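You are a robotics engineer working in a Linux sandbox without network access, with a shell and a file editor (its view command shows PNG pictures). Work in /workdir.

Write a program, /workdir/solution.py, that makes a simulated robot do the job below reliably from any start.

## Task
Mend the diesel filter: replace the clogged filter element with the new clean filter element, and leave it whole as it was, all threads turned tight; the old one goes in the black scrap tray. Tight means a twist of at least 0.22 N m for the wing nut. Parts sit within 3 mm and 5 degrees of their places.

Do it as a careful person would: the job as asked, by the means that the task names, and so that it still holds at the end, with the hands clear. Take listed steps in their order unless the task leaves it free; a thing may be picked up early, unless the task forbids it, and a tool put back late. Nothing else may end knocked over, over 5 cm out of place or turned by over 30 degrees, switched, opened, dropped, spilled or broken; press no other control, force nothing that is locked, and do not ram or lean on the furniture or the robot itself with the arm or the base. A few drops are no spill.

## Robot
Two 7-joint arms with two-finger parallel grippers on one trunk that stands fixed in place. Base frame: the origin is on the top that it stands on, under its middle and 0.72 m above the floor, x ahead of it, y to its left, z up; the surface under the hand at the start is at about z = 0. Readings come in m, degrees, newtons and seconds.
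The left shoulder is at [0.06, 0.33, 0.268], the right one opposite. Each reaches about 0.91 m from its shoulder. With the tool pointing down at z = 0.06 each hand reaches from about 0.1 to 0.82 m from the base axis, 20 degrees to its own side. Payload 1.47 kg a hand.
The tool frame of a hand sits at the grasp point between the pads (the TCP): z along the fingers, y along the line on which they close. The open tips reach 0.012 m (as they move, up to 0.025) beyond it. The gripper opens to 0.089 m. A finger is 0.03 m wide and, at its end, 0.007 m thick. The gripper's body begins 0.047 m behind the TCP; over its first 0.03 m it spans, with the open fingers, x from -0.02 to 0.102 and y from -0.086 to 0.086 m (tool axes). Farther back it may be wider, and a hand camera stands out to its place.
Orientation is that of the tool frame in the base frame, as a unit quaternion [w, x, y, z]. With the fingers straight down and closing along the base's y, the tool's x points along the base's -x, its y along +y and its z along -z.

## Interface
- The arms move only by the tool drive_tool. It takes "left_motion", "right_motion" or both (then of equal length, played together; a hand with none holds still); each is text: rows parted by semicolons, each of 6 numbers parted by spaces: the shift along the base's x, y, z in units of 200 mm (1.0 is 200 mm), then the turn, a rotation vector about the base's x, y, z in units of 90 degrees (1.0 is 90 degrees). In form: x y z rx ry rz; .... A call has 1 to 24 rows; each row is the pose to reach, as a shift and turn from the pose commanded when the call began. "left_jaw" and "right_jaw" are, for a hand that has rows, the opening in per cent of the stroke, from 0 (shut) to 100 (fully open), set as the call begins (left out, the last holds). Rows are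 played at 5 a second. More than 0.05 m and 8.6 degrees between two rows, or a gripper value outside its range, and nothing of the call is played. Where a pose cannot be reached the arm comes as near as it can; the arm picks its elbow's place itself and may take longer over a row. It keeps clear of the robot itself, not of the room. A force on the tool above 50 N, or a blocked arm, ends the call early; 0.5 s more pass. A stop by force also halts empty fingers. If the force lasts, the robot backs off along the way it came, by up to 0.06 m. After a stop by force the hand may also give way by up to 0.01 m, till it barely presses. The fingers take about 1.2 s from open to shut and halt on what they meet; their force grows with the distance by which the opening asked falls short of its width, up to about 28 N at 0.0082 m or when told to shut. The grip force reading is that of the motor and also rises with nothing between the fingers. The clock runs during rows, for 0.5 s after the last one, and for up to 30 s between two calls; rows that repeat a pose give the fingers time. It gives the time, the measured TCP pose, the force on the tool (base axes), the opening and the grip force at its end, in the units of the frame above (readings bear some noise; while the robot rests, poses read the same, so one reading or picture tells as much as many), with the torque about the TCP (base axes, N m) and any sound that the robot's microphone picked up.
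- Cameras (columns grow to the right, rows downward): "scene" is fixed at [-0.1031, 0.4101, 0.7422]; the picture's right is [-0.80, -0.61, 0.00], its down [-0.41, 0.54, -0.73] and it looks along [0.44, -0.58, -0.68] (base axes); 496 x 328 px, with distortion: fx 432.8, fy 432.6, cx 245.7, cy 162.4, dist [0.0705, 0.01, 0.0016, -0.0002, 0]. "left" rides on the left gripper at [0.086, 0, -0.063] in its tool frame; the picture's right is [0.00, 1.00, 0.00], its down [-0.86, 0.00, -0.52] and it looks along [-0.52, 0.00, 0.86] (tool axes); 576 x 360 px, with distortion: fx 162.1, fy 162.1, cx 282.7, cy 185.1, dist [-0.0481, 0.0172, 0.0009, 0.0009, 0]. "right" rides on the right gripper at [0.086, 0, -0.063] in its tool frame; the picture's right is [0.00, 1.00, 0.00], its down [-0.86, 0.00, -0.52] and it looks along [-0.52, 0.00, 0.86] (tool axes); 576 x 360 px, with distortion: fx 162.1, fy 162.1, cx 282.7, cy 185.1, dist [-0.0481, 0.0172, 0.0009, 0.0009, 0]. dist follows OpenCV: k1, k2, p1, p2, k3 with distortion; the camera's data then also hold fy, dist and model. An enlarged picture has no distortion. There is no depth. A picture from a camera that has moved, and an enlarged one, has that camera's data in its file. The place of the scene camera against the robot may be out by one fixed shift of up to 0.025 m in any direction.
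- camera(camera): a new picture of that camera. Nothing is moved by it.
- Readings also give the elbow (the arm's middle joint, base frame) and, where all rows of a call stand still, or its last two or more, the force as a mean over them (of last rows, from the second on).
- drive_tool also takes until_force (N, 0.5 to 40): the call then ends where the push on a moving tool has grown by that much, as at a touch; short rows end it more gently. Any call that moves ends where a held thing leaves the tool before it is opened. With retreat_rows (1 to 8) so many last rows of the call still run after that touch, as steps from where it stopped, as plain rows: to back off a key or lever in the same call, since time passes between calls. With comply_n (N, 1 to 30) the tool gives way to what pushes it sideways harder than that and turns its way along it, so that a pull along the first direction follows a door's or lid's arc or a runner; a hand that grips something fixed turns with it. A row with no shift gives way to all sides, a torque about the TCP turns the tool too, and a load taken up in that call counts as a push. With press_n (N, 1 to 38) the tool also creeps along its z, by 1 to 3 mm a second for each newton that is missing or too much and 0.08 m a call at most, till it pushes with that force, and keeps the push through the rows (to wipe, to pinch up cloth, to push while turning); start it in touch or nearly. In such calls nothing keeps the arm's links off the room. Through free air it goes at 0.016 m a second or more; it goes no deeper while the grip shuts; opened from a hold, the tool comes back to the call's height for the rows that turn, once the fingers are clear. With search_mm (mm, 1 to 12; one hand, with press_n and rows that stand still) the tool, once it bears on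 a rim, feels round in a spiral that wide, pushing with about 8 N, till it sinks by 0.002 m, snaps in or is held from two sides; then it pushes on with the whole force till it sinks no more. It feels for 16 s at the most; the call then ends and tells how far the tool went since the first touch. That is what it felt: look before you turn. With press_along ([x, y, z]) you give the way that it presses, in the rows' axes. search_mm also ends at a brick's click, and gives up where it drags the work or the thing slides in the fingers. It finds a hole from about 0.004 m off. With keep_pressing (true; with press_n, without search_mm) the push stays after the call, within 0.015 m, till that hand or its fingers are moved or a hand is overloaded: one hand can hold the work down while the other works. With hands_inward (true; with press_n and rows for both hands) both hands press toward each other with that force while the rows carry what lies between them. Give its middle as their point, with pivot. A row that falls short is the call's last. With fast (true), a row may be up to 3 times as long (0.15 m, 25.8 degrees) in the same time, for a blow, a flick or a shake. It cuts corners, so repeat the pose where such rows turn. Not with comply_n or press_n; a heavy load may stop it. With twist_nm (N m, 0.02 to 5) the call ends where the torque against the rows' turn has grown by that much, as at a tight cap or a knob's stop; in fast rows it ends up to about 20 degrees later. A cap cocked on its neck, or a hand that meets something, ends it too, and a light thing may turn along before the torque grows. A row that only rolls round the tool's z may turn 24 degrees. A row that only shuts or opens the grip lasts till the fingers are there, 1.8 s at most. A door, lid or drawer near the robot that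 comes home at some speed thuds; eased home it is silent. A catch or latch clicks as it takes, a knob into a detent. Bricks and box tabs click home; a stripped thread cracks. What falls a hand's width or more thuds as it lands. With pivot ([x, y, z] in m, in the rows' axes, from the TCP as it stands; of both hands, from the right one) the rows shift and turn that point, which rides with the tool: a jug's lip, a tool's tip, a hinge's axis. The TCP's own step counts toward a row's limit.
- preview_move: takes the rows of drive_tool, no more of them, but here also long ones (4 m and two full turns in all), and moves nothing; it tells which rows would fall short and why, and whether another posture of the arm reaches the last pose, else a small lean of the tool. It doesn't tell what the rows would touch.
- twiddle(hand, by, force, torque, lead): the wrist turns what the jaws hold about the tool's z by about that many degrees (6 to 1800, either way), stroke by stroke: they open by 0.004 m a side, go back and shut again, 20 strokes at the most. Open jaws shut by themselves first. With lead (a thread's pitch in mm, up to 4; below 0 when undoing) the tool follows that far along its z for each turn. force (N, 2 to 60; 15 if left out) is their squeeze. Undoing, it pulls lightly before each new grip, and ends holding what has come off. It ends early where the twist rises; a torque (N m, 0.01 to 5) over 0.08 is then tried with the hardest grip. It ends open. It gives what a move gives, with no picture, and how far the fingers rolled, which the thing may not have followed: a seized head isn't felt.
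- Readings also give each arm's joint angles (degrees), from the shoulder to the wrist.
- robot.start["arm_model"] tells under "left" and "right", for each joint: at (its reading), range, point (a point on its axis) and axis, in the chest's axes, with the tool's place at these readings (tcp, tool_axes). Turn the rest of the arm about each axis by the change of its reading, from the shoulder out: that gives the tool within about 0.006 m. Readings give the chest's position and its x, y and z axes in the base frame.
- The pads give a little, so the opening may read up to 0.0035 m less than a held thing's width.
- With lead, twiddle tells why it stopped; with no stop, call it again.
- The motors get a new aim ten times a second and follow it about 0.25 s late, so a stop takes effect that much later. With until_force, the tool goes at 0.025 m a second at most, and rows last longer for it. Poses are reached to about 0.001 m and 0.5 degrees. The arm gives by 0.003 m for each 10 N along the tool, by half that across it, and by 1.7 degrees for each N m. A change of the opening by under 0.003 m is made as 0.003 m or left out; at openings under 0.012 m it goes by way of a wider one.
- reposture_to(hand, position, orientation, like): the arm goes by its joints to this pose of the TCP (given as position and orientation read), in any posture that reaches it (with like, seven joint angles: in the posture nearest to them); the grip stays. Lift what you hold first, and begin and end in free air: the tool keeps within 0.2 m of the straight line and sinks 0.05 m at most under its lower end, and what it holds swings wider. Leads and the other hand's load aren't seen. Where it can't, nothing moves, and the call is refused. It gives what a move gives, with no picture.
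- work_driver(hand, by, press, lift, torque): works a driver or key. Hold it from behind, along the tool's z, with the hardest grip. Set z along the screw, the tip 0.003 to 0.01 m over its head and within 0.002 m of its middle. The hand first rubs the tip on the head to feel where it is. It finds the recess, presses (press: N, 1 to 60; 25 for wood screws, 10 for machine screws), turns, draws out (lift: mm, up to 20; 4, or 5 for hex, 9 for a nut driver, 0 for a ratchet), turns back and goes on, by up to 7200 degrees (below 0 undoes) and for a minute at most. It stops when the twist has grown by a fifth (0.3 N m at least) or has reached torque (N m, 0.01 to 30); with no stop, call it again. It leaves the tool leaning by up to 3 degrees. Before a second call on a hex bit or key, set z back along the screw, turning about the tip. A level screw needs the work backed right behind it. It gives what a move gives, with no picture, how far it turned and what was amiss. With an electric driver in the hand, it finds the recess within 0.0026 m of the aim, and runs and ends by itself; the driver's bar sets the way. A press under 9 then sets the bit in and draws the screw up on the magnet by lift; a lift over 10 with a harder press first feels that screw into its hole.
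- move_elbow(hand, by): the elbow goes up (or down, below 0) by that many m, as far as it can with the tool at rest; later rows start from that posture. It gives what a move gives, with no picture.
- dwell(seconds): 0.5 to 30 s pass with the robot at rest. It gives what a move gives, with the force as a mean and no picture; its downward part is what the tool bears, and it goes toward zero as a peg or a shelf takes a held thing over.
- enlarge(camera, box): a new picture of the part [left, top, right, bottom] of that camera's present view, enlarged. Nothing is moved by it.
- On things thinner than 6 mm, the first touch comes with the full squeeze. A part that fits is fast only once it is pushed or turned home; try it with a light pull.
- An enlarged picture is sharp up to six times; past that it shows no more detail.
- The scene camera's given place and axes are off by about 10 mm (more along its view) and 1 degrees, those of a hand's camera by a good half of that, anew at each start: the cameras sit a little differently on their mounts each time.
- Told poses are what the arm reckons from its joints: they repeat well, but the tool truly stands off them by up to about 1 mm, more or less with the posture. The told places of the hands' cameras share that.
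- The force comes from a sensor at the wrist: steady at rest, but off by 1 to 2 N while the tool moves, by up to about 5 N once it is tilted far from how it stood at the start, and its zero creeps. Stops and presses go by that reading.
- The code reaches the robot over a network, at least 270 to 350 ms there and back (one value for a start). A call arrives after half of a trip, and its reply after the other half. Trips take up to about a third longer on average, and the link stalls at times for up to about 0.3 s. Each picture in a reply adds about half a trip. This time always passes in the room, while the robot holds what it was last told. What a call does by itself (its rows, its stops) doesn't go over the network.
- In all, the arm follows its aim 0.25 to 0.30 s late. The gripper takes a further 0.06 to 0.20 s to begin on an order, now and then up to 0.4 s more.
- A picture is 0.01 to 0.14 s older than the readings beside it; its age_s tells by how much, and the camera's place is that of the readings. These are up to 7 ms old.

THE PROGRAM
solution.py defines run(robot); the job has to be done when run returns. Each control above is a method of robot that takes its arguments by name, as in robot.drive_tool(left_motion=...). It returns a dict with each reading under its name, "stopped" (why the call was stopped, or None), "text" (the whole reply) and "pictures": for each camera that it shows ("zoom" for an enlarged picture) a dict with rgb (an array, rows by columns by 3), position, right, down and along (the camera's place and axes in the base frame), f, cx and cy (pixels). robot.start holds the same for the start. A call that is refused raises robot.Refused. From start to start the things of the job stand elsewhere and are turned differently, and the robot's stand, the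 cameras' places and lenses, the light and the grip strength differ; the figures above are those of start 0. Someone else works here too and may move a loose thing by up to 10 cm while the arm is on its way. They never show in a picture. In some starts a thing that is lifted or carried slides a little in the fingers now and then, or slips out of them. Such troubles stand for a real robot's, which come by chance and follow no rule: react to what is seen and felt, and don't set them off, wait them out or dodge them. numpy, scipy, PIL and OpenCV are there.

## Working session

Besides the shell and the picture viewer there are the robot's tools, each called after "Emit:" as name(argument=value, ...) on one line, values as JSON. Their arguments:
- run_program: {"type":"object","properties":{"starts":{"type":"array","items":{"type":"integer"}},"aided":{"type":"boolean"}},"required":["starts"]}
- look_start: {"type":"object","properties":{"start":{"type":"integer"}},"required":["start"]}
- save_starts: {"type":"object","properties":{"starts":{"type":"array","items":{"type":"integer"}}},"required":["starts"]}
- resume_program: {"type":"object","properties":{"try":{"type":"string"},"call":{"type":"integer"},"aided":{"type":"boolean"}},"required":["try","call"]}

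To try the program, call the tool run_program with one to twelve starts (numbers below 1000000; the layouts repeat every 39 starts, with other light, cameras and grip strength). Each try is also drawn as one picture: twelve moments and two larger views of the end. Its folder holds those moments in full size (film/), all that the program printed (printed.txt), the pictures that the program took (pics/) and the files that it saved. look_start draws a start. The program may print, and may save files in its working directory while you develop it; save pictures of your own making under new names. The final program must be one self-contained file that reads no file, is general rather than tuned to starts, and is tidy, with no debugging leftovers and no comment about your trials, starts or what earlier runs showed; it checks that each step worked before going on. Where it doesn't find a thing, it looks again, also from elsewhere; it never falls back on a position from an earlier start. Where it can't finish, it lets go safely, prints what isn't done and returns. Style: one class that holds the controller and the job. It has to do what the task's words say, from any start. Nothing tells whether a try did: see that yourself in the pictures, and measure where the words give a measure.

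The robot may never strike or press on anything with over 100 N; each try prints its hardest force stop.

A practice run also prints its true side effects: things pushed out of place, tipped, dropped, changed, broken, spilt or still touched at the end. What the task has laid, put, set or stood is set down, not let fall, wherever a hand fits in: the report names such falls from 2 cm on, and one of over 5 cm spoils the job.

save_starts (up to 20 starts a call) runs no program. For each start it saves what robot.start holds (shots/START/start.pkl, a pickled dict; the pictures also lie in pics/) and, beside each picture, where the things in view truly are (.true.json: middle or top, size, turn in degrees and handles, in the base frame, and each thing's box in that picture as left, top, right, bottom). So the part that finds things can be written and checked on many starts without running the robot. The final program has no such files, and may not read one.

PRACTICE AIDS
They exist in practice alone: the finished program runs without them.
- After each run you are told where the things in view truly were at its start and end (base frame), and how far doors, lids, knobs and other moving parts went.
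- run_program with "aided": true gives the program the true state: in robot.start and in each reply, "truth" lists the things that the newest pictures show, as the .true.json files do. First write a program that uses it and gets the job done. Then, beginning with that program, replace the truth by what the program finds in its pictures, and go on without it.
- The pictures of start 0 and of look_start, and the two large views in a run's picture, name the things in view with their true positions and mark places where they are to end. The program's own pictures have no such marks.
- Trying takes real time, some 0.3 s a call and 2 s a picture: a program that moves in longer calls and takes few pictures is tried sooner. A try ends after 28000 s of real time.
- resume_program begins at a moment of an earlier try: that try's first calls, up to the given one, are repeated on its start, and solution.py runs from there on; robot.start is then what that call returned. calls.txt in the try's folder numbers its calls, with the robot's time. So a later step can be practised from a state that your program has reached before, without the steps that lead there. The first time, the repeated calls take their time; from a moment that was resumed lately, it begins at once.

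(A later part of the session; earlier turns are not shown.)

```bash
        stud, height = self.found["filter"].place, STUD_TOP + 0.004
        self.follow(self.carrying(stud + CRUISE * UP, [yaw]))
        for offset in FUMBLING:
            self.settle(self.carrying(stud + offset + height * UP, [yaw])[0])
            self.feel(self.carrying(stud + offset + (STUD_TOP - 0.006) * UP, [yaw])[0], 7) or \
                self.feel(self.carrying(stud + offset + (seat - 0.004) * UP, [yaw])[0], 4)
            self.see_load()
            if self.held.place[2] < seat + 0.002:
                self.stack.append(name)
                self.follow(self.stance)
                return self.let_go()
            height = self.held.place[2] + 0.003
            self.follow(shifted(self.stance, 0.003 * UP))
        self.rise()
        self.set_aside()
        raise RuntimeError(f"the {thing.label} does not go onto the stud")

    # ------------------------------------------------------------ the wing nut

    def grip_nut(self, roll):
        """Bring the fingers round to the wings, as near to that roll as they allow, and shut them on the hub."""
        nut = THINGS["nut"]
        if self.tcp[2] > STUD_TOP + 0.035 or np.linalg.norm((self.tcp - self.found["filter"].place)[:2]) > 0.005:
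            pose = self.over_stud("nut")
        else:
            self.set_jaws(NUT_GAP)
            self.spin(-180 * np.round((roll - roll_at(self.hand, self.stance)) / 180), 22)
            pose = self.see_on_stud("nut")
        if not pose:
            raise RuntimeError("the wing nut is not on the stud")
        yaw = yaw_at(self.hand, pose.place, roll)
        stance = np.r_[pose.place + nut.grip * UP, yaw + wrap(2 * (heading(pose.axes[:, 0]) - yaw)) / 2, 0]
        self.follow(np.r_[stance[:2], self.tcp[2], stance[3:]])
        if self.tcp[2] > stance[2] + 0.005 and self.feel(stance):
            raise RuntimeError("the open fingers have met something")
        self.settle(stance)
        self.shut_on(nut.width)
        return pose

    def wind(self, angle, step, **options):
        """Turn the nut and follow its thread; above 0 undoes it."""
        return self.spin(angle, step, PITCH * angle / 360, **options)

    def unscrew_nut(self):
        middle = self.stroke_middle(self.hand)[0]
        for _ in range(30):
            pose = self.grip_nut(middle + 30)
            in_hand = (pose.place - self.tcp) @ self.tool, self.tool.T @ pose.axes
            self.wind(roll_at(self.hand, self.stance) - middle + 90, 20)
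            start = self.stance
            if pose.place[2] > THREAD_START - 0.003 and not self.feel(shifted(start, 0.008 * UP), 4):
                self.take_over("nut", make_pose(self.tcp + self.tool @ in_hand[0], self.tool @ in_hand[1]))
                self.rise()
                return
        raise RuntimeError("the wing nut does not come off")

    def tighten_nut(self):
        self.search("filter")
        middle = self.stroke_middle(self.hand)[0]
        for _ in range(30):
            self.grip_nut(middle - 30)
            if not self.wind(max(roll_at(self.hand, self.stance) - middle - 90, -180), 7.6, twist_nm=0.15):
                continue
            while roll_at(self.hand, self.stance) < middle + 120 and (twist := self.twist()) > 0.05:
                if twist > TIGHT:
                    self.set_jaws(NUT_GAP)
                    pose = self.over_stud("nut")
                    if not pose or pose.place[2] > THINGS["nut"].seat + 0.002:
                        raise RuntimeError("the wing nut is fast, but not down on the lid")
                    return
                self.wind(-3, 2)
        raise RuntimeError("the wing nut does not come tight")

    # ------------------------------------------------------------ the job

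    def track_down(self, name):
        """Find whatever has been lost from sight; a dropped part may have fallen back onto the stud."""
        self.search("filter", *(["tray"] if name == "old" else []))
        if name not in self.found and name not in self.stack and not self.load:
            self.stack.append(name)
            try:
                on_stud = self.over_stud(name)
            except RuntimeError:
                on_stud = None
            if not on_stud:
                self.stack.remove(name)
                self.search("filter", name)

    def take_off(self, name):
        """Bring a part from the stud to the bench, or the clogged element to the scrap tray."""
        self.track_down(name)
        if not self.load:
            if name in self.found and (name != "old" or self.lies_in_tray(name)):
                return
            self.choose_hand(name, to_stud=False)
            if name not in self.stack:
                self.pick_up(name)
            elif name == "nut":
                self.unscrew_nut()
            else:
                self.lift_from_stud(name)
        if name == "old":
            self.set_in_tray()
            if not self.lies_in_tray(name):
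                raise RuntimeError("the clogged element is not in the tray")
        else:
            self.set_aside()

    def put_on(self, name):
        """Bring a part from the bench to its seat, standing it up first if it has fallen over."""
        thing = THINGS[name]
        self.track_down(name)
        for _ in range(4):
            if name in self.stack:
                pose = self.over_stud(name)
                if pose and pose.place[2] < (THREAD_START if name == "nut" else thing.seat) + 0.0025:
                    return
                self.lift_from_stud(name)
            elif not self.load:
                self.choose_hand(name, to_stud=is_upright(self.found[name]))
                self.pick_up(name)
            if -self.load.axes[2, 2] > 0.96:
                self.slip_on_stud()
            else:
                self.set_aside()
        raise RuntimeError(f"the {thing.label} does not come to its seat")

    def get_ready(self):
        """Find the walls in the first pictures, fold the left arm away and bring the right one to its posture."""
        for self.hand in SIDES:
            self.lenses[self.hand] = make_view(self.robot.start["pictures"][self.hand], self.tcp, self.tool, self.gap, np.zeros(6))
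            self.bare |= bare_bench(self.lenses[self.hand], MAP)
        self.walls = find_walls(self.bare)
        for self.hand, stops in (("left", FOLDING), ("right", FOLDING[:1])):
            self.rise(FOLDING[0][2])
            self.swing_through(stops)

    def back_off(self):
        """Get clear of the work, with the load if there is one."""
        if not self.load:
            self.set_jaws(min(self.gap + 0.02, STROKE) if self.gap > 0.002 else 0.04)
        self.rise()

    def attempt(self, step, *arguments):
        for tries_left in reversed(range(TRIES)):
            try:
                if tries_left < TRIES - 1:
                    self.back_off()
                return step(*arguments)
            except RuntimeError as trouble:
                if not tries_left:
                    raise
                print(f"Trying again: {trouble}.")

    def leave(self):
        """Lay down whatever is still held and take the hand away."""
        try:
            self.back_off()
            if self.load:
                self.attempt(lambda: self.load and self.set_aside())
            self.rise(0.33)
        except RuntimeError as trouble:
            print(f"The hand could not be taken clear: {trouble}.")

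    def mend_filter(self):
        steps = [("get ready", self.get_ready), ("survey the bench", self.survey)]
        steps += [(f"take off the {THINGS[name].label}", self.take_off, name) for name in ("nut", "lid", "cup", "old")]
        steps += [(f"put on the {THINGS[name].label}", self.put_on, name) for name in ("new", "cup", "lid", "nut")]
        steps += [("tighten the wing nut", self.tighten_nut)]
        try:
            while steps:
                self.attempt(*steps[0][1:])
                steps.pop(0)
            print("The filter has its clean element and is tight; the clogged element is in the scrap tray.")
        except RuntimeError as trouble:
            print(f"Giving up: {trouble}. Not done: {', '.join(step[0] for step in steps)}.")
        self.leave()


def run(robot):
    Mechanic(robot).mend_filter()
EOF
python3 - <<'EOF'
s=open('/workdir/src/a_head.py').read()
s=s.replace('''MAP = np.stack''','''CALIBRATION = [(0, 0, 0.3, 0), (0.03, 0.07, 0.22, 0), (0, 0, 0.205, 90), (0, 0, 0.205, 0), (0.03, -0.05, 0.205, -45),
               (0, 0, 0.205, -90)]      # views of the filter: back from it, aside, height, roll
FUMBLING = [np.zeros(3)] + [radius * np.array([np.cos(k * 2.4), np.sin(k * 2.4), 0])
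                            for k, radius in enumerate(np.linspace(0.0008, 0.002, 9))]    # offsets to try on the stud
MAP = np.stack''')
open('/workdir/src/a_head.py','w').write(s)
EOF
cat > dev/wrap.py <<'EOF'


# ======== dev wrapper
import builtins, pickle, traceback, time
np.set_printoptions(precision=1, suppress=True, linewidth=250)
_log=open('log.txt','w')
def print(*a): builtins.print(*a,file=_log,flush=True)
NM={'filter':'filter bowl','tray':'black scrap tray','nut':'wing nut','lid':'filter lid','cup':'brass clamp cup','new':'clean filter element','old':'clogged filter element'}
OPT={}
#OPT#
def mm(v): return str(np.round(np.array(v,float)*1000,1).tolist()).replace(', ',' ')
class Dev(Mechanic):
    def __init__(s,robot):
        super().__init__(robot); s.truth={}; s.db=[]; s.depth=0; s.n=0; s.tag=''; s.take(robot.start); s.dropped=set()
    def take(s,r):
        for t in r.get('truth') or []: s.truth[t['name']]=t
    def say(s,*a): print('%4.0f #%d'%(s.readings['clock'],s.n),' '*s.depth+' '.join(str(x) for x in a))
    def call(s,control,**k):
        try: r=super().call(control,**k)
        except RuntimeError as e: s.say('REFUSED',control,e); raise
        s.n+=1; s.take(r)
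        for key,v in r.items():
            if key in('text','pictures','truth','clock','stopped','arm_model') or key.startswith(('chest','stopped')) or 'times;' in key or 'allow a turn' in key: continue
            if key.split('_',1)[-1] in('position','orientation','contact_force','torque','finger_gap','grip_force','joint angles','elbow','mean force'): continue
            s.say('KEY',key,v)
        if r.get('stopped') and 'asked' not in r['stopped']: s.say('STOP',r['stopped'][:150])
        if control=='drive_tool' and abs(s.reading('joint angles')[2])>50 and s.readings['clock']>40: s.say('POSTURE',s.reading('joint angles'))
        return r
    def state(s): return 'p=%s yaw=%.0f roll=%.0f tilt=%.0f F=%s Tz=%.2f gap=%.1f j3=%.0f'%(mm(s.tcp),s.stance[3],roll_at(s.hand,s.stance),s.stance[4],s.reading('contact_force'),s.reading('torque')[2],s.gap*1000,s.reading('joint angles')[2])
    def err(s,name,pose):
        t=s.truth.get(NM[name])
        if not t or 'centre' not in t: return ''
        return 'err=%s tilt=%s'%(mm(middle_of(THINGS[name],pose)-t['centre']),t['tilt'])
    def look(s,point=None,size=0):
        v=super().look(point,size); v.idx=len(s.db)
        if OPT.get('db',1):
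            d={k:x for k,x in v.picture.items() if k!='rgb'}; d.update(tag=s.tag,img=cv2.imencode('.jpg' if OPT.get('jpg') else '.png',v.picture['rgb'])[1],pose=(v.tcp,v.tool),gap=v.gap,truth=dict(s.truth),t=s.readings['clock'],mount=s.mounts.get(s.hand,np.zeros(6)),stack=list(s.stack),fits=[],hand=s.hand); s.db.append(d)
        return v
    def convincing(s,view,name,fit):
        ok=super().convincing(view,name,fit)
        if s.db: s.db[view.idx]['fits'].append((name,fit.place.copy(),fit.axes.copy(),fit.score,ok))
        s.say('  fit[%d]'%view.idx,name,'ok' if ok else 'NO','s=%.2f c=%.2f'%(fit.score,colour_share(view,THINGS[name],fit)),mm(fit.place),'y%.0f t%.0f'%(heading(fit.axes[:,0]),np.degrees(np.arccos(np.clip(fit.axes[2,2],-1,1)))),s.err(name,fit))
        return ok
    def easiest(s,hand,*a,**k):
        r=super().easiest(hand,*a,**k)
        s.say('  easiest',hand,mm(r[0][:3]),'roll %.0f merit %.0f'%(roll_at(hand,r[0]),r[1]*1000)); return r
    def feel(s,stance,force=3):
        r=super().feel(stance,force); s.say('  feel',force,'to z %.1f'%(stance[2]*1000),'TOUCH' if r else 'free',s.state()); return r
    def twist(s):
        r=super().twist(); s.say('  twist %.2f'%r,s.state()); return r
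    def wind(s,angle,step,**k):
        r=super().wind(angle,step,**k); s.say('  wind %.0f'%angle,r,s.state()); return r
    def shut_on(s,w):
        try: super().shut_on(w)
        finally: s.say('  shut',s.state())
    def see_load(s,**k):
        super().see_load(**k); s.say('  load',mm(s.load.place))
    def calibrate_camera(s):
        super().calibrate_camera(); s.say('  mount',mm(s.mounts[s.hand]),'score %.2f'%s.found['filter'].score,s.err('filter',s.found['filter']))
#HOOKS#
def _trace(name):
    f=getattr(Dev,name)
    def g(s,*a,**k):
        s.say(name,*[x for x in a if isinstance(x,str)]); s.depth+=1; old,s.tag=s.tag,name
        try: return f(s,*a,**k)
        except RuntimeError as e:
            if not getattr(e,'told',0): s.say('FAIL',name,e,s.state()); e.told=1
            raise
        finally: s.depth-=1; s.tag=old
    setattr(Dev,name,g)
for _n in 'get_ready survey use recognise calibrate_camera take_off put_on tighten_nut unscrew_nut lift_from_stud pick_up set_down set_aside set_in_tray slip_on_stud back_off leave'.split(): _trace(_n)
def run(robot):
    t0=time.time(); d=Dev(robot)
    try: (getattr(d,OPT['main']) if 'main' in OPT else d.mend_filter)()
    except Exception: print(traceback.format_exc())
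    print('END real %.0f cpu %.0f'%(time.time()-t0,time.process_time()))
    pickle.dump(d.db,open('db.pkl','wb')); pickle.dump({k:getattr(d,k) for k in('walls','bare','tall','found','mounts')},open('state.pkl','wb'))
EOF
cat > dev/build.py <<'EOF'
import sys
# usage: build.py final | dev [opt-python] [hooks-file]
parts=[open('/workdir/src/%s.py'%n).read().rstrip('\n')+'\n' for n in('a_head','b_vision','c_job')]
src='\n\n'.join(parts)
open('/workdir/dev/sol.py','w').write(src)
if sys.argv[1]=='dev':
    w=open('/workdir/dev/wrap.py').read()
    if len(sys.argv)>2: w=w.replace('#OPT#','OPT.update(%s)'%sys.argv[2])
    if len(sys.argv)>3: w=w.replace('#HOOKS#',open(sys.argv[3]).read())
    src+=w
compile(src,'solution.py','exec')
open('/workdir/solution.py','w').write(src)
EOF
python3 dev/build.py dev && python3 --version && wc -l src/*
```

```text
Python 3.13.15
  325 src/a_head.py
  251 src/b_vision.py
  682 src/c_job.py
 1258 total
```

Emit:
run_program(starts=[0,9], aided=true)

```text
start 0: the program ran to its end; ended at 350 s after 214 calls; force stops 0; side effects: ff lid is still touched; picture: runs/015_start0/film.png
truly, at the start (base frame, m): filter bowl middle [0.197, 0.002, 0.076], turned -107.0 degrees; clean filter element middle [0.344, 0.205, 0.038], turned 158.0 degrees; filter lid middle [0.197, 0.002, 0.091], turned -107.0 degrees; wing nut middle [0.197, 0.002, 0.147], turned -107.0 degrees; scrap top [0.273, -0.27, 0.004], turned -109.0 degrees; leaflet middle [0.632, -0.092, 0.133], turned -88.0 degrees; black scrap tray middle [0.273, -0.27, 0.02], turned -109.0 degrees
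truly, at the end (base frame, m): filter bowl middle [0.196, 0.002, 0.076], turned -107.0 degrees; clean filter element middle [0.344, 0.205, 0.038], turned 158.0 degrees; brass clamp cup middle [0.196, 0.002, 0.105], turned -107.0 degrees; filter lid middle [0.147, 0.19, 0.231], turned -100.0 degrees; wing nut middle [0.399, -0.01, 0.012], turned -139.0 degrees; clogged filter element middle [0.196, 0.002, 0.06], turned -107.0 degrees; scrap top [0.273, -0.27, 0.004], turned -109.0 degrees

start 9: the program ran to its end; ended at 492 s after 276 calls; force stops 0; side effects: none; picture: runs/015_start9/film.png
truly, at the start (base frame, m): filter bowl middle [0.177, 0.005, 0.076], turned -70.0 degrees; clean filter element middle [0.095, 0.185, 0.038], turned -51.0 degrees; filter lid middle [0.177, 0.005, 0.091], turned -70.0 degrees; wing nut middle [0.177, 0.005, 0.147], turned -70.0 degrees; scrap top [0.091, -0.192, 0.004], turned -90.0 degrees; leaflet middle [0.486, 0.144, 0.133], turned -80.0 degrees
truly, at the end (base frame, m): filter bowl middle [0.177, 0.006, 0.076], turned -70.0 degrees; clean filter element middle [0.095, 0.185, 0.038], turned -51.0 degrees; brass clamp cup middle [0.401, -0.201, 0.008], turned -125.0 degrees; filter lid middle [0.242, 0.201, 0.045], turned -64.0 degrees; wing nut middle [0.281, -0.17, 0.012], turned -141.0 degrees; clogged filter element middle [0.094, -0.174, 0.042], turned -61.0 degrees; scrap top [0.091, -0.192, 0.004], turned -90.0 degrees; black scrap tray middle [0.091, -0.192, 0.02], turned -90.0 degrees
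```

```bash
cd /workdir && cut -c1-190 runs/015_start0/log.txt
```

```text
   0 #0 get_ready
  15 #6 survey
  17 #8  KEY taken 
  17 #8  recognise filter
  17 #9     fit[1] filter ok s=0.56 c=0.72 [202.3 5.6 0.0] y74 t0 err=[5.3 3.6 -0.0] tilt=0
  17 #9  recognise new
  17 #10     fit[2] new NO s=0.29 c=0.94 [565.6 -7.4 0.0] y0 t0 err=[221.6 -212.4 -0.5] tilt=0
  17 #10     fit[2] new ok s=0.52 c=1.00 [566.4 -104.5 27.0] y91 t90 err=[221.8 -272.1 -11.0] tilt=0
  17 #11     fit[3] new ok s=0.82 c=0.91 [349.5 209.4 -3.0] y-0 t0 err=[5.5 4.4 -3.5] tilt=0
  17 #11     fit[3] new NO s=0.28 c=0.61 [301.4 202.0 18.1] y2 t90 err=[-5.1 -1.9 -19.9] tilt=0
  17 #11  recognise tray
  17 #12     fit[4] tray ok s=0.45 c=0.94 [279.8 -267.3 0.0] y71 t0 err=[6.8 2.7 -0.0] tilt=0
  17 #13     fit[5] tray NO s=0.17 c=0.11 [413.1 -691.0 0.0] y-0 t0 err=[140.1 -421.0 0.0] tilt=0
  17 #14     fit[6] tray NO s=0.29 c=0.14 [186.2 -7.3 0.0] y162 t0 err=[-86.8 262.7 -0.0] tilt=0
  25 #16  KEY taken 
  29 #18  KEY taken 
  29 #18 take_off nut
  29 #18    easiest right [202.3 5.6 161.5] roll -3 merit 35
  29 #18    easiest left [202.3 5.6 161.5] roll 4 merit 35
  29 #18  use right
  29 #18  calibrate_camera
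  62 #39     mount [3.4 4.1 1.2 3.7 1.5 2.0] score 0.51 err=[-0.6 1.1 -0.0] tilt=0
  62 #39  unscrew_nut
  62 #39     easiest right [196.4 3.1 161.5] roll -2 merit 35
  70 #43     fit[15] filter ok s=0.51 c=0.83 [196.5 2.8 0.0] y73 t0 err=[-0.5 0.8 0.0] tilt=0
  70 #43     fit[15] nut ok s=0.54 c=0.63 [196.5 2.8 135.2] y73 t0 err=[-0.5 0.8 -0.3] tilt=0
  76 #45     feel 3 to z 161.7 free p=[196.1 2.6 161.3] yaw=-107 roll=-5 tilt=0 F=[-0.1 -0.2  0.1] Tz=0.01 gap=58.0 j3=24
  82 #49     shut p=[197.0 2.9 161.4] yaw=-107 roll=-6 tilt=0 F=[-1.  -0.2  0.8] Tz=0.05 gap=17.9 j3=23
  83 #50     wind 84 False p=[196.3 2.4 161.5] yaw=-22 roll=-90 tilt=0 F=[-3.  -2.7  2. ] Tz=-0.04 gap=16.8 j3=12
  88 #53     fit[16] filter ok s=0.55 c=0.73 [196.3 2.9 0.0] y73 t0 err=[-0.7 0.9 -0.0] tilt=0
  88 #53     fit[16] nut ok s=0.50 c=0.68 [196.3 2.9 135.2] y136 t0 err=[-0.7 0.9 -0.3] tilt=0
  96 #58     shut p=[196.4 2.5 161.1] yaw=-223 roll=111 tilt=0 F=[-1.3 -1.6 -0.3] Tz=0.01 gap=17.9 j3=42
 100 #59     wind 201 False p=[197.4 2.1 162.0] yaw=-22 roll=-90 tilt=-0 F=[ 1.2 -3.6  0.9] Tz=-0.04 gap=17.9 j3=13
 104 #62     fit[17] filter ok s=0.53 c=0.73 [196.5 3.0 0.0] y73 t0 err=[-0.5 1.0 -0.0] tilt=0
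 104 #62     fit[17] nut ok s=0.53 c=0.72 [196.5 3.0 136.0] y156 t0 err=[-0.5 1.0 0.5] tilt=0
 112 #67     shut p=[196.2 2.7 162.6] yaw=-204 roll=91 tilt=-0 F=[ 0.2  0.6 -0.1] Tz=0.01 gap=17.9 j3=39
 115 #68     wind 181 False p=[197.3 2.0 163.5] yaw=-22 roll=-90 tilt=-0 F=[ 2.  -2.1  0.7] Tz=-0.02 gap=17.9 j3=13
 120 #71     fit[18] filter ok s=0.55 c=0.73 [196.4 3.0 0.0] y73 t0 err=[-0.6 1.0 -0.0] tilt=0
 120 #71     fit[18] nut ok s=0.51 c=0.73 [196.4 3.0 136.6] y159 t0 err=[-0.6 1.0 0.1] tilt=0
 127 #76     shut p=[195.5 2.9 163.5] yaw=-201 roll=89 tilt=-0 F=[-2.1 -1.3  0.7] Tz=0.04 gap=17.9 j3=39
 130 #77     wind 179 False p=[197.8 1.8 164.1] yaw=-23 roll=-90 tilt=-0 F=[ 3.3 -1.8  0.1] Tz=-0.03 gap=17.9 j3=13
 135 #80     fit[19] filter ok s=0.51 c=0.73 [196.4 3.1 0.0] y73 t0 err=[-0.6 1.1 -0.0] tilt=0
 135 #80     fit[19] nut ok s=0.42 c=0.73 [196.4 3.1 137.3] y156 t0 err=[-0.6 1.1 -0.2] tilt=0
 142 #85     shut p=[196.1 2.6 162.9] yaw=-204 roll=92 tilt=0 F=[-0.2 -1.6  0.1] Tz=-0.01 gap=17.9 j3=40
 145 #86     wind 182 False p=[197.6 2.1 163.6] yaw=-22 roll=-90 tilt=-0 F=[ 4.7 -2.9  0.3] Tz=-0.04 gap=17.9 j3=13
 150 #89     fit[20] filter ok s=0.51 c=0.73 [196.2 3.1 0.0] y73 t0 err=[-0.8 1.1 -0.0] tilt=0
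 150 #89     fit[20] nut ok s=0.45 c=0.74 [196.2 3.1 137.9] y158 t0 err=[-0.8 1.1 0.4] tilt=0
 158 #94     shut p=[196.3 2.4 164.7] yaw=-202 roll=89 tilt=0 F=[ 0.7  0.9 -0.2] Tz=0.01 gap=17.9 j3=40
 160 #95     wind 179 False p=[197.1 1.9 165.4] yaw=-22 roll=-90 tilt=-0 F=[ 4.  -0.5 -0.2] Tz=-0.03 gap=17.9 j3=13
 165 #98     fit[21] filter ok s=0.51 c=0.73 [196.2 3.2 0.0] y73 t0 err=[-0.8 1.2 -0.0] tilt=0
 165 #98     fit[21] nut ok s=0.49 c=0.75 [196.2 3.2 138.6] y157 t0 err=[-0.8 1.2 0.1] tilt=0
 173 #103     shut p=[195.7 2.8 164.6] yaw=-203 roll=91 tilt=-0 F=[-1.  -2.2  0.3] Tz=-0.01 gap=17.9 j3=40
 176 #104     wind 181 False p=[198.0 1.9 165.4] yaw=-22 roll=-90 tilt=-0 F=[ 2.5 -4.7  0.6] Tz=-0.03 gap=17.9 j3=14
 181 #107     fit[22] filter ok s=0.54 c=0.74 [196.2 3.0 0.0] y73 t0 err=[-0.8 1.0 -0.0] tilt=0
 181 #107     fit[22] nut ok s=0.54 c=0.77 [196.2 3.0 139.1] y159 t0 err=[-0.8 1.0 -0.4] tilt=0
 188 #112     shut p=[196.2 2.6 165.6] yaw=-201 roll=89 tilt=0 F=[-1.8 -2.1  1.3] Tz=0.00 gap=17.9 j3=40
 191 #113     wind 179 False p=[197.1 2.2 166.3] yaw=-22 roll=-90 tilt=-0 F=[ 1.8 -2.6  0.6] Tz=-0.04 gap=17.9 j3=14
 196 #116     fit[23] filter ok s=0.52 c=0.73 [196.3 3.3 0.0] y73 t0 err=[-0.7 1.3 -0.0] tilt=0
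 196 #116     fit[23] nut ok s=0.46 c=0.77 [196.3 3.3 139.7] y157 t0 err=[-0.7 1.3 0.2] tilt=0
 203 #121     shut p=[195.7 2.7 165.7] yaw=-203 roll=91 tilt=0 F=[-1.  -2.7  0.4] Tz=0.00 gap=17.9 j3=41
 206 #122     wind 181 False p=[197.8 2.1 166.3] yaw=-22 roll=-90 tilt=-0 F=[ 2.3 -4.3  1.2] Tz=-0.03 gap=17.9 j3=14
 207 #123     feel 4 to z 174.3 TOUCH p=[197.8 2.2 166.3] yaw=-22 roll=-90 tilt=-0 F=[ 1.2 -2.4  0. ] Tz=0.01 gap=17.9 j3=14
 212 #126     fit[24] filter ok s=0.50 c=0.74 [196.3 3.4 0.0] y73 t0 err=[-0.7 1.4 -0.0] tilt=0
 212 #126     fit[24] nut ok s=0.56 c=0.76 [196.3 3.4 140.3] y159 t0 err=[-0.7 1.4 -0.2] tilt=0
 220 #131     shut p=[195.8 2.8 167.0] yaw=-201 roll=89 tilt=-0 F=[-0.3 -0.8 -0.2] Tz=0.01 gap=17.9 j3=40
 222 #132     wind 179 False p=[197.7 1.8 167.6] yaw=-22 roll=-91 tilt=-1 F=[ 5.  -2.5  0.2] Tz=-0.03 gap=17.9 j3=14
 224 #133     feel 4 to z 175.6 TOUCH p=[197.7 1.8 167.7] yaw=-22 roll=-91 tilt=-1 F=[ 3.7 -0.4  0.1] Tz=0.02 gap=17.9 j3=14
 228 #136     fit[25] filter ok s=0.50 c=0.74 [196.1 3.3 0.0] y73 t0 err=[-0.9 1.3 -0.0] tilt=0
 228 #136     fit[25] nut ok s=0.60 c=0.77 [196.1 3.3 140.9] y156 t0 err=[-0.9 1.3 0.4] tilt=0
 236 #141     shut p=[195.2 3.1 167.4] yaw=-204 roll=92 tilt=-0 F=[-2.2 -2.   1.6] Tz=-0.03 gap=17.9 j3=41
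 239 #142     wind 182 False p=[198.0 1.8 167.8] yaw=-23 roll=-90 tilt=-0 F=[ 4.9 -2.4  0.2] Tz=-0.04 gap=17.9 j3=14
 240 #143     feel 4 to z 175.8 TOUCH p=[198.0 1.9 167.8] yaw=-23 roll=-90 tilt=-1 F=[ 1.5 -2.5  0.5] Tz=0.03 gap=17.9 j3=14
 244 #146     fit[26] filter ok s=0.48 c=0.74 [196.4 3.3 0.0] y73 t0 err=[-0.6 1.3 -0.0] tilt=0
 244 #146     fit[26] nut ok s=0.61 c=0.77 [196.4 3.3 141.7] y157 t0 err=[-0.6 1.3 0.2] tilt=0
 252 #151     shut p=[196.5 2.6 168.1] yaw=-203 roll=91 tilt=0 F=[-0.7 -1.5  0.2] Tz=0.00 gap=17.9 j3=41
 255 #152     wind 181 False p=[196.7 2.5 168.7] yaw=-22 roll=-90 tilt=-0 F=[-1.4 -4.8  1. ] Tz=-0.03 gap=17.9 j3=14
 256 #153     feel 4 to z 176.7 TOUCH p=[196.7 2.4 168.7] yaw=-22 roll=-90 tilt=0 F=[-0.2 -1.6  0.1] Tz=0.00 gap=17.9 j3=14
 261 #156     fit[27] filter ok s=0.48 c=0.74 [196.2 3.1 0.0] y73 t0 err=[-0.8 1.1 -0.0] tilt=0
 261 #156     fit[27] nut ok s=0.58 c=0.77 [196.2 3.1 142.2] y157 t0 err=[-0.8 1.1 -0.3] tilt=0
 265 #158     shut p=[196.1 2.7 168.2] yaw=-203 roll=91 tilt=0 F=[-0.9 -2.4  0.5] Tz=0.00 gap=17.9 j3=41
 268 #159     wind 181 False p=[197.0 2.7 168.9] yaw=-22 roll=-90 tilt=0 F=[ 1.4 -2.7  0.4] Tz=0.00 gap=17.9 j3=14
 270 #160     feel 4 to z 176.9 free p=[197.2 2.9 177.4] yaw=-22 roll=-90 tilt=0 F=[ 0.4 -0.2 -0.2] Tz=-0.01 gap=17.9 j3=14
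 270 #161     fit[28] nut ok s=0.43 c=0.78 [196.0 3.9 151.4] y-22 t0 err=[-1.0 0.9 0.9] tilt=0
 270 #161     load [1.4 0.5 26.0]
 271 #162  set_aside
 271 #162     easiest right [398.6 -10.5 26.0] roll 3 merit 35
 271 #162   set_down
 283 #167      feel 2.5 to z 18.0 TOUCH p=[398.8 -10.5 26.4] yaw=-140 roll=3 tilt=0 F=[ 0.4 -0.1  0.6] Tz=-0.01 gap=17.9 j3=11
 286 #170      fit[29] nut ok s=0.57 c=0.53 [399.1 -9.5 0.0] y-139 t0 err=[0.1 0.5 -0.5] tilt=0
 286 #170 take_off lid
 286 #170    easiest right [196.2 3.1 145.5] roll -2 merit 35
 286 #170    easiest left [196.2 3.1 145.5] roll 3 merit 35
 286 #170  use right
 286 #170  lift_from_stud lid
 286 #170     easiest right [196.2 3.1 145.5] roll -2 merit 35
 293 #174     fit[30] filter ok s=0.64 c=0.88 [196.3 3.1 0.0] y73 t0 err=[-0.7 0.1 -0.0] tilt=0
 293 #174     fit[30] lid ok s=0.60 c=0.94 [196.3 3.1 46.0] y73 t0 err=[-0.7 0.1 -0.5] tilt=0
 298 #176     feel 3 to z 145.5 free p=[196.6 3.6 146.3] yaw=-110 roll=-2 tilt=0 F=[ 0.4 -0.1  0.3] Tz=0.01 gap=48.8 j3=26
 304 #180     shut p=[196.4 3.1 145.5] yaw=-110 roll=-2 tilt=-0 F=[ 1.9 -0.5  0.4] Tz=0.03 gap=28.8 j3=26
 304 #181     fit[31] lid ok s=0.50 c=0.84 [195.9 3.2 46.0] y73 t0 err=[-0.1 0.2 -0.5] tilt=0
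 304 #181     load [0.5 -0.6 99.5]
 306 #182     feel 10 to z 160.5 TOUCH p=[196.2 2.6 145.0] yaw=-110 roll=-2 tilt=-0 F=[ 0.5 -1.1  0.1] Tz=0.01 gap=28.3 j3=26
 307 #183   FAIL lift_from_stud the lid does not come off p=[196.7 3.5 145.6] yaw=-110 roll=-2 tilt=-0 F=[ 0.4 -0.3  0.1] Tz=0.00 gap=48.3 j3=26
Trying again: the lid does not come off.
 307 #183 back_off
 311 #185 take_off lid
 311 #185    easiest right [196.3 3.1 145.5] roll -2 merit 35
 311 #185    easiest left [196.3 3.1 145.5] roll 3 merit 35
 311 #185  use right
 311 #185  lift_from_stud lid
 311 #185     easiest right [196.3 3.1 145.5] roll -2 merit 35
 314 #188     fit[32] filter ok s=0.61 c=0.88 [196.0 3.5 0.0] y73 t0 err=[0.0 1.5 -0.0] tilt=0
 314 #188     fit[32] lid ok s=0.59 c=0.94 [196.0 3.5 45.9] y73 t0 err=[0.0 0.5 -0.6] tilt=0
 319 #190     feel 3 to z 145.5 free p=[196.4 3.3 145.3] yaw=-110 roll=-2 tilt=0 F=[ 0.3 -0.1  0.5] Tz=-0.01 gap=49.2 j3=26
 324 #194     shut p=[196.5 3.8 145.5] yaw=-110 roll=-2 tilt=0 F=[ 1.6 -2.2  1.1] Tz=-0.04 gap=28.3 j3=26
 324 #195     fit[33] lid ok s=0.54 c=0.83 [195.7 3.3 46.0] y73 t0 err=[-0.3 0.3 -0.5] tilt=0
 324 #195     load [-1.2 -0.7 99.5]
 327 #196     feel 10 to z 160.5 free p=[195.9 3.5 159.7] yaw=-110 roll=-2 tilt=0 F=[ 0.6 -0.3 -2.4] Tz=0.01 gap=28.3 j3=25
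 329 #197  set_aside
 329 #197     easiest right [140.9 201.1 99.6] roll 1 merit 35
 329 #197   set_down
 332 #198    KEY right hand out of reach, approached as far as the arm can row 7 (row 7: the arm would meet the other arm; short by 0.011 m and 1.0 degrees)
 332 #198    FAIL set_down the arm could not follow its way p=[147.4 191.9 285.6] yaw=-100 roll=1 tilt=-0 F=[ 0.  -0.2 -2. ] Tz=0.02 gap=28.3 j3=35
Trying again: the arm could not follow its way.
 332 #198 back_off
 333 #199 take_off lid
 333 #199  set_aside
 333 #199     easiest right [140.9 201.1 99.6] roll 1 merit 35
 333 #199   set_down
 334 #200    KEY right hand out of reach, approached as far as the arm can row 1 (row 1: the arm would meet the other arm; short by 0.012 m and 0.0 degrees)
 334 #200    FAIL set_down the arm could not follow its way p=[147.6 191.4 285.4] yaw=-100 roll=1 tilt=-0 F=[ 0.3 -0.1 -2.1] Tz=0.02 gap=28.3 j3=35
Trying again: the arm could not follow its way.
 334 #200 back_off
 335 #201 take_off lid
 335 #201  set_aside
 335 #201     easiest right [140.9 201.1 99.6] roll 1 merit 35
 335 #201   set_down
 336 #202    KEY right hand out of reach, approached as far as the arm can row 1 (row 1: the arm would meet the other arm; short by 0.012 m and 0.0 degrees)
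 336 #202    FAIL set_down the arm could not follow its way p=[147.6 191.4 285.4] yaw=-100 roll=1 tilt=-0 F=[ 0.3 -0.2 -2. ] Tz=0.02 gap=28.3 j3=35
Trying again: the arm could not follow its way.
 336 #202 back_off
 337 #203 take_off lid
 337 #203  set_aside
 337 #203     easiest right [140.9 201.1 99.6] roll 1 merit 35
 337 #203   set_down
 338 #204    KEY right hand out of reach, approached as far as the arm can row 1 (row 1: the arm would meet the other arm; short by 0.012 m and 0.0 degrees)
 338 #204    FAIL set_down the arm could not follow its way p=[147.5 191.4 285.4] yaw=-100 roll=1 tilt=-0 F=[ 0.4 -0.2 -2.1] Tz=0.01 gap=28.3 j3=35
Giving up: the arm could not follow its way. Not done: take off the lid, take off the clamp cup, take off the clogged element, put on the clean element, put on the clamp cup, put on the lid,
 338 #204 leave
 338 #204  back_off
 340 #205  set_aside
 340 #205     easiest right [140.9 201.1 99.6] roll 1 merit 35
 340 #205   set_down
 341 #206    KEY right hand out of reach, approached as far as the arm can row 1 (row 1: the arm would meet the other arm; short by 0.012 m and 0.0 degrees)
 341 #206    FAIL set_down the arm could not follow its way p=[147.6 191.4 285.4] yaw=-100 roll=1 tilt=-0 F=[ 0.3  0.  -2.3] Tz=0.02 gap=28.3 j3=35
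Trying again: the arm could not follow its way.
 341 #206  back_off
 342 #207  set_aside
 342 #207     easiest right [140.9 201.1 99.6] roll 1 merit 35
 342 #207   set_down
 343 #208    KEY right hand out of reach, approached as far as the arm can row 1 (row 1: the arm would meet the other arm; short by 0.012 m and 0.0 degrees)
 343 #208    FAIL set_down the arm could not follow its way p=[147.5 191.4 285.4] yaw=-100 roll=1 tilt=-0 F=[ 0.7 -0.2 -2.3] Tz=0.01 gap=28.3 j3=35
Trying again: the arm could not follow its way.
 343 #208  back_off
 344 #209  set_aside
 344 #209     easiest right [140.9 201.1 99.6] roll 1 merit 35
 344 #209   set_down
 345 #210    KEY right hand out of reach, approached as far as the arm can row 1 (row 1: the arm would meet the other arm; short by 0.012 m and 0.0 degrees)
 345 #210    FAIL set_down the arm could not follow its way p=[147.6 191.4 285.4] yaw=-100 roll=1 tilt=-0 F=[ 0.5 -0.1 -2.3] Tz=0.02 gap=28.3 j3=35
Trying again: the arm could not follow its way.
 345 #210  back_off
 347 #211  set_aside
 347 #211     easiest right [140.9 201.1 99.6] roll 1 merit 35
 347 #211   set_down
 348 #212    KEY right hand out of reach, approached as far as the arm can row 1 (row 1: the arm would meet the other arm; short by 0.012 m and 0.0 degrees)
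 348 #212    FAIL set_down the arm could not follow its way p=[147.6 191.4 285.4] yaw=-100 roll=1 tilt=-0 F=[ 0.5 -0.2 -2. ] Tz=0.02 gap=28.3 j3=35
Trying again: the arm could not follow its way.
 348 #212  back_off
 349 #213  set_aside
 349 #213     easiest right [140.9 201.1 99.6] roll 1 merit 35
 349 #213   set_down
 350 #214    KEY right hand out of reach, approached as far as the arm can row 1 (row 1: the arm would meet the other arm; short by 0.012 m and 0.0 degrees)
 350 #214    FAIL set_down the arm could not follow its way p=[147.6 191.4 285.4] yaw=-100 roll=1 tilt=-0 F=[ 0.4 -0.1 -2.4] Tz=0.02 gap=28.3 j3=35
The hand could not be taken clear: the arm could not follow its way.
END real 410 cpu 12
```

```bash
cd /workdir && grep -vE "wind|shut|feel 4" runs/015_start9/log.txt | cut -c1-190
```

```text
   0 #0 get_ready
  16 #6 survey
  18 #8  KEY taken 
  18 #8  recognise filter
  18 #9     fit[1] filter ok s=0.53 c=0.74 [168.7 8.2 0.0] y110 t0 err=[-8.3 3.2 0.0] tilt=0
  18 #10     fit[2] filter ok s=0.55 c=0.73 [168.6 8.3 0.0] y110 t0 err=[-8.4 3.3 0.0] tilt=0
  18 #10  recognise new
  18 #11     fit[3] new ok s=0.79 c=0.87 [90.0 186.2 7.1] y-0 t0 err=[-5.0 1.2 6.6] tilt=0
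  18 #11     fit[3] new ok s=0.34 c=0.87 [110.2 167.0 41.6] y137 t90 err=[-12.2 7.5 3.6] tilt=0
  18 #11  recognise tray
  18 #12     fit[4] tray ok s=0.70 c=0.96 [80.1 -192.9 0.0] y90 t0 
  26 #14  KEY taken 
  30 #16  KEY taken 
  30 #16 take_off nut
  30 #16    easiest right [168.6 8.3 161.5] roll 2 merit 35
  30 #16    easiest left [168.6 8.3 161.5] roll -1 merit 35
  30 #16  use right
  30 #16  calibrate_camera
  64 #37     mount [-1.8 -1.9 3.5 -11.8 -5.6 1.7] score 0.51 err=[-0.6 0.6 -0.0] tilt=0
  64 #37  unscrew_nut
  64 #37     easiest right [176.4 5.6 161.5] roll 1 merit 35
  73 #41     fit[13] filter ok s=0.52 c=0.82 [176.3 5.4 0.0] y110 t0 err=[-0.7 0.4 -0.0] tilt=0
  73 #41     fit[13] nut ok s=0.53 c=0.57 [176.3 5.4 135.2] y110 t0 err=[-0.7 0.4 -0.3] tilt=0
  80 #43     feel 3 to z 161.7 free p=[176.4 5.7 162.0] yaw=-70 roll=-39 tilt=-0 F=[0.4 0.3 0. ] Tz=0.01 gap=58.0 j3=19
  92 #51     fit[14] filter ok s=0.54 c=0.74 [176.1 5.8 0.0] y110 t0 err=[-0.9 0.8 -0.0] tilt=0
  92 #51     fit[14] nut ok s=0.51 c=0.70 [176.1 5.8 135.2] y139 t0 err=[-0.9 0.8 -0.3] tilt=0
 109 #60     fit[15] filter ok s=0.52 c=0.74 [176.5 5.8 0.0] y110 t0 err=[-0.5 0.8 -0.0] tilt=0
 109 #60     fit[15] nut ok s=0.53 c=0.71 [176.5 5.8 135.7] y142 t0 err=[-0.5 0.8 0.2] tilt=0
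 126 #69     fit[16] filter ok s=0.57 c=0.74 [176.4 5.9 0.0] y110 t0 err=[-0.6 0.9 0.0] tilt=0
 126 #69     fit[16] nut ok s=0.50 c=0.76 [176.4 5.9 136.4] y160 t0 err=[-0.6 0.9 -0.1] tilt=0
 140 #76     fit[17] filter ok s=0.52 c=0.74 [176.2 5.7 0.0] y110 t0 err=[-0.8 0.7 0.0] tilt=0
 140 #76     fit[17] nut ok s=0.56 c=0.74 [176.2 5.7 137.0] y141 t0 err=[-0.8 0.7 0.5] tilt=0
 156 #85     fit[18] filter ok s=0.53 c=0.75 [176.3 5.9 0.0] y110 t0 err=[-0.7 0.9 0.0] tilt=0
 156 #85     fit[18] nut ok s=0.57 c=0.79 [176.3 5.9 137.7] y160 t0 err=[-0.7 0.9 0.2] tilt=0
 172 #94     fit[19] filter ok s=0.50 c=0.75 [176.2 5.9 0.0] y110 t0 err=[-0.8 0.9 0.0] tilt=0
 172 #94     fit[19] nut ok s=0.60 c=0.82 [176.2 5.9 138.4] y161 t0 err=[-0.8 0.9 -0.1] tilt=0
 188 #103     fit[20] filter ok s=0.53 c=0.75 [176.2 5.8 0.0] y110 t0 err=[-0.8 0.8 0.0] tilt=0
 188 #103     fit[20] nut ok s=0.62 c=0.80 [176.2 5.8 139.0] y160 t0 err=[-0.8 0.8 0.5] tilt=0
 204 #112     fit[21] filter ok s=0.54 c=0.75 [176.0 5.8 0.0] y110 t0 err=[-1.0 0.8 0.0] tilt=0
 204 #112     fit[21] nut ok s=0.65 c=0.81 [176.0 5.8 139.7] y161 t0 err=[-1.0 0.8 0.2] tilt=0
 221 #122     fit[22] filter ok s=0.55 c=0.75 [176.1 5.8 0.0] y110 t0 err=[-0.9 0.8 0.0] tilt=0
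 221 #122     fit[22] nut ok s=0.66 c=0.80 [176.1 5.8 140.3] y161 t0 err=[-0.9 0.8 -0.2] tilt=0
 238 #132     fit[23] filter ok s=0.53 c=0.76 [176.2 5.9 0.0] y110 t0 err=[-0.8 0.9 -0.0] tilt=0
 238 #132     fit[23] nut ok s=0.65 c=0.80 [176.2 5.9 141.0] y161 t0 err=[-0.8 0.9 0.5] tilt=0
 255 #142     fit[24] filter ok s=0.54 c=0.75 [176.5 5.6 0.0] y110 t0 err=[-0.5 0.6 -0.0] tilt=0
 255 #142     fit[24] nut ok s=0.65 c=0.79 [176.5 5.6 141.4] y161 t0 err=[-0.5 0.6 -0.1] tilt=0
 272 #152     fit[25] filter ok s=0.52 c=0.75 [176.2 5.7 0.0] y110 t0 err=[-0.8 0.7 -0.0] tilt=0
 272 #152     fit[25] nut ok s=0.65 c=0.77 [176.2 5.7 142.1] y160 t0 err=[-0.8 0.7 -0.4] tilt=0
 285 #160     fit[26] nut ok s=0.59 c=0.81 [175.7 5.6 149.6] y-20 t0 err=[-1.3 -0.4 0.1] tilt=0
 285 #160     load [1.6 -0.2 25.5]
 287 #161  set_aside
 287 #161     easiest right [278.9 -171.2 25.6] roll -4 merit 35
 287 #161   set_down
 300 #166      feel 2.5 to z 17.6 TOUCH p=[279.4 -170.5 25.6] yaw=-140 roll=-4 tilt=0 F=[0.  0.3 0.9] Tz=0.01 gap=18.0 j3=19
 303 #169      fit[27] nut ok s=0.56 c=0.50 [279.7 -169.5 0.0] y-141 t0 err=[-1.3 0.5 -0.5] tilt=0
 303 #169 take_off lid
 303 #169    easiest right [176.2 5.7 145.5] roll 1 merit 35
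 303 #169    easiest left [176.2 5.7 145.5] roll -0 merit 35
 303 #169  use right
 303 #169  lift_from_stud lid
 303 #169     easiest right [176.2 5.7 145.5] roll 1 merit 35
 310 #173     fit[28] filter ok s=0.62 c=0.84 [176.2 5.9 0.0] y110 t0 err=[-0.8 -0.1 -0.0] tilt=0
 310 #173     fit[28] lid ok s=0.56 c=0.94 [176.2 5.9 45.8] y111 t0 err=[-0.8 -0.1 -0.7] tilt=0
 316 #175     feel 3 to z 145.5 free p=[176.1 6.2 145.7] yaw=-110 roll=1 tilt=0 F=[0.  0.5 0. ] Tz=0.02 gap=48.8 j3=35
 319 #178     fit[29] lid ok s=0.50 c=0.85 [175.4 5.5 46.0] y111 t0 err=[-1.6 -0.5 -0.5] tilt=0
 319 #178     load [-0.6 -1.0 99.6]
 322 #179     feel 10 to z 160.6 free p=[176.3 6.1 159.7] yaw=-111 roll=2 tilt=-0 F=[ 0.   0.5 -3. ] Tz=0.01 gap=28.5 j3=34
 324 #180  set_aside
 324 #180     easiest right [241.1 200.4 99.7] roll -9 merit 35
 324 #180   set_down
 335 #185      feel 2.5 to z 91.7 TOUCH p=[241.4 200.5 100.0] yaw=-100 roll=-9 tilt=0 F=[ 0.3  0.1 -2.4] Tz=0.01 gap=28.5 j3=33
 338 #188      fit[30] lid ok s=0.65 c=0.97 [240.3 201.1 0.0] y122 t0 err=[-1.7 0.1 -0.5] tilt=0
 338 #188 take_off cup
 338 #188    easiest right [176.2 5.9 127.0] roll 1 merit 35
 338 #188    easiest left [176.2 5.9 127.0] roll -0 merit 35
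 338 #188  use right
 338 #188  lift_from_stud cup
 338 #188     easiest right [176.2 5.9 127.0] roll 1 merit 35
 345 #192     fit[31] filter ok s=0.66 c=0.32 [176.0 5.7 0.0] y110 t0 err=[-1.0 -0.3 -0.0] tilt=0
 345 #192     fit[31] cup ok s=0.55 c=0.93 [176.0 5.7 97.0] y110 t0 err=[-1.0 0.7 0.0] tilt=0
 351 #194     feel 3 to z 127.0 free p=[175.6 5.8 127.1] yaw=-110 roll=1 tilt=-0 F=[ 0.5  0.4 -0.2] Tz=0.01 gap=43.2 j3=37
 356 #199     fit[32] cup ok s=0.52 c=0.69 [175.2 5.5 97.0] y110 t0 err=[-0.8 -0.5 0.0] tilt=0
 356 #199     load [0.1 -1.0 29.9]
 359 #200     feel 10 to z 141.9 free p=[176.1 5.5 141.8] yaw=-110 roll=1 tilt=-0 F=[ 0.3 -0.2 -1.2] Tz=0.01 gap=22.7 j3=36
 361 #201  set_aside
 361 #201     easiest right [400.3 -201.0 30.1] roll 1 merit 34
 361 #201   set_down
 372 #206      feel 2.5 to z 22.1 TOUCH p=[400.8 -200.7 30.0] yaw=-160 roll=1 tilt=0 F=[0.3 0.2 0. ] Tz=0.00 gap=22.7 j3=10
 376 #209      fit[33] cup ok s=0.75 c=0.97 [399.9 -200.2 0.0] y65 t0 err=[-1.1 0.8 0.0] tilt=0
 376 #209 take_off old
 376 #209    easiest right [176.0 5.7 107.5] roll 1 merit 35
 376 #209    easiest right [60.0 -173.0 85.5] roll -0 merit -67
 376 #209    easiest left [176.0 5.7 107.5] roll -0 merit 35
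 376 #209    easiest left [100.0 -172.8 85.5] roll -25 merit 34
 376 #209  use left
 393 #215  calibrate_camera
 425 #236     mount [-1.6 4.2 3.1 2.0 -2.5 6.0] score 0.68 err=[-0.6 -1.6 -0.0] tilt=0
 425 #236  lift_from_stud old
 425 #236     easiest left [176.4 4.4 107.5] roll -0 merit 35
 433 #240     fit[40] filter ok s=0.70 c=0.26 [176.3 4.4 0.0] y110 t0 err=[-0.7 -1.6 -0.0] tilt=0
 433 #240     fit[40] old ok s=0.53 c=0.92 [176.3 4.4 23.3] y111 t0 err=[0.3 -1.6 0.8] tilt=0
 439 #242     feel 3 to z 107.5 free p=[176.2 4.1 108.1] yaw=-250 roll=-0 tilt=-0 F=[ 0.7  0.1 -0.3] Tz=0.00 gap=72.7 j3=18
 445 #247     fit[41] old ok s=0.53 c=0.91 [175.4 4.7 22.0] y111 t0 err=[-0.6 -1.3 -0.5] tilt=0
 445 #247     load [-0.5 0.9 86.1]
 448 #248     feel 10 to z 123.1 free p=[176.5 4.9 122.9] yaw=-250 roll=-0 tilt=-0 F=[ 0.7  0.2 -1.4] Tz=0.01 gap=54.0 j3=17
 451 #249  set_in_tray
 451 #249     easiest left [81.1 -172.8 90.3] roll -28 merit 29
 456 #253     fit[42] tray ok s=0.63 c=0.96 [92.6 -195.2 0.0] y90 t0 err=[1.6 -3.2 0.0] tilt=0
 456 #253     easiest left [93.7 -175.2 90.3] roll -26 merit 30
 456 #253   set_down
 464 #257      feel 2.5 to z 82.3 TOUCH p=[94.2 -175.2 90.2] yaw=-240 roll=-26 tilt=-0 F=[ 0.6  0.  -0.1] Tz=0.00 gap=54.0 j3=28
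 468 #260      fit[43] old ok s=0.74 c=0.92 [92.9 -174.7 3.8] y120 t0 err=[-1.1 -0.7 -0.7] tilt=0
 468 #260 put_on new
 468 #260    easiest right [176.3 4.4 107.5] roll 1 merit 35
 468 #260    easiest right [90.0 186.2 92.6] roll 27 merit 29
 468 #260    easiest left [176.3 4.4 107.5] roll -0 merit 35
 468 #260    easiest left [90.0 186.2 92.6] roll 2 merit -34
 468 #260  use right
 472 #261   KEY left hand out of reach, approached as far as the arm can row 15 (row 15: the arm would meet the other arm; short by 0.004 m and 0.0 degrees)
 472 #261   FAIL use the arm could not follow its way p=[94.3 -174.9 416.2] yaw=-240 roll=-26 tilt=-0 F=[ 0.7  0.3 -0.5] Tz=0.01 gap=74.5 j3=33
Trying again: the arm could not follow its way.
 472 #261 back_off
 475 #263 put_on new
 475 #263    easiest right [176.3 4.4 107.5] roll 1 merit 35
 475 #263    easiest right [90.0 186.2 92.6] roll 27 merit 29
 475 #263    easiest left [176.3 4.4 107.5] roll -0 merit 35
 475 #263    easiest left [90.0 186.2 92.6] roll 2 merit -34
 475 #263  use right
 476 #264   KEY left hand out of reach, approached as far as the arm can row 1 (row 1: the arm would meet the other arm; short by 0.004 m and 0.0 degrees)
 476 #264   FAIL use the arm could not follow its way p=[94.3 -174.8 416.2] yaw=-240 roll=-26 tilt=-0 F=[ 0.6  0.4 -0.4] Tz=0.01 gap=88.7 j3=33
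Trying again: the arm could not follow its way.
 476 #264 back_off
 479 #266 put_on new
 479 #266    easiest right [176.3 4.4 107.5] roll 1 merit 35
 479 #266    easiest right [90.0 186.2 92.6] roll 27 merit 29
 479 #266    easiest left [176.3 4.4 107.5] roll -0 merit 35
 479 #266    easiest left [90.0 186.2 92.6] roll 2 merit -34
 479 #266  use right
 480 #267   KEY left hand out of reach, approached as far as the arm can row 1 (row 1: the arm would meet the other arm; short by 0.004 m and 0.0 degrees)
 480 #267   FAIL use the arm could not follow its way p=[94.3 -174.8 416.2] yaw=-240 roll=-26 tilt=-0 F=[ 0.9  0.4 -0.4] Tz=0.01 gap=88.7 j3=33
Trying again: the arm could not follow its way.
 480 #267 back_off
 483 #269 put_on new
 483 #269    easiest right [176.3 4.4 107.5] roll 1 merit 35
 483 #269    easiest right [90.0 186.2 92.6] roll 27 merit 29
 483 #269    easiest left [176.3 4.4 107.5] roll -0 merit 35
 483 #269    easiest left [90.0 186.2 92.6] roll 2 merit -34
 483 #269  use right
 484 #270   KEY left hand out of reach, approached as far as the arm can row 1 (row 1: the arm would meet the other arm; short by 0.004 m and 0.0 degrees)
 484 #270   FAIL use the arm could not follow its way p=[94.3 -174.8 416.2] yaw=-240 roll=-26 tilt=-0 F=[ 0.7  0.5 -0.5] Tz=0.01 gap=88.7 j3=33
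Trying again: the arm could not follow its way.
 484 #270 back_off
 487 #272 put_on new
 487 #272    easiest right [176.3 4.4 107.5] roll 1 merit 35
 487 #272    easiest right [90.0 186.2 92.6] roll 27 merit 29
 487 #272    easiest left [176.3 4.4 107.5] roll -0 merit 35
 487 #272    easiest left [90.0 186.2 92.6] roll 2 merit -34
 487 #272  use right
 488 #273   KEY left hand out of reach, approached as far as the arm can row 1 (row 1: the arm would meet the other arm; short by 0.004 m and 0.0 degrees)
 488 #273   FAIL use the arm could not follow its way p=[94.3 -174.8 416.2] yaw=-240 roll=-26 tilt=-0 F=[ 0.7  0.5 -0.4] Tz=0.01 gap=88.7 j3=33
Giving up: the arm could not follow its way. Not done: put on the clean element, put on the clamp cup, put on the lid, put on the wing nut, tighten the wing nut.
 488 #273 leave
 488 #273  back_off
END real 516 cpu 15
```

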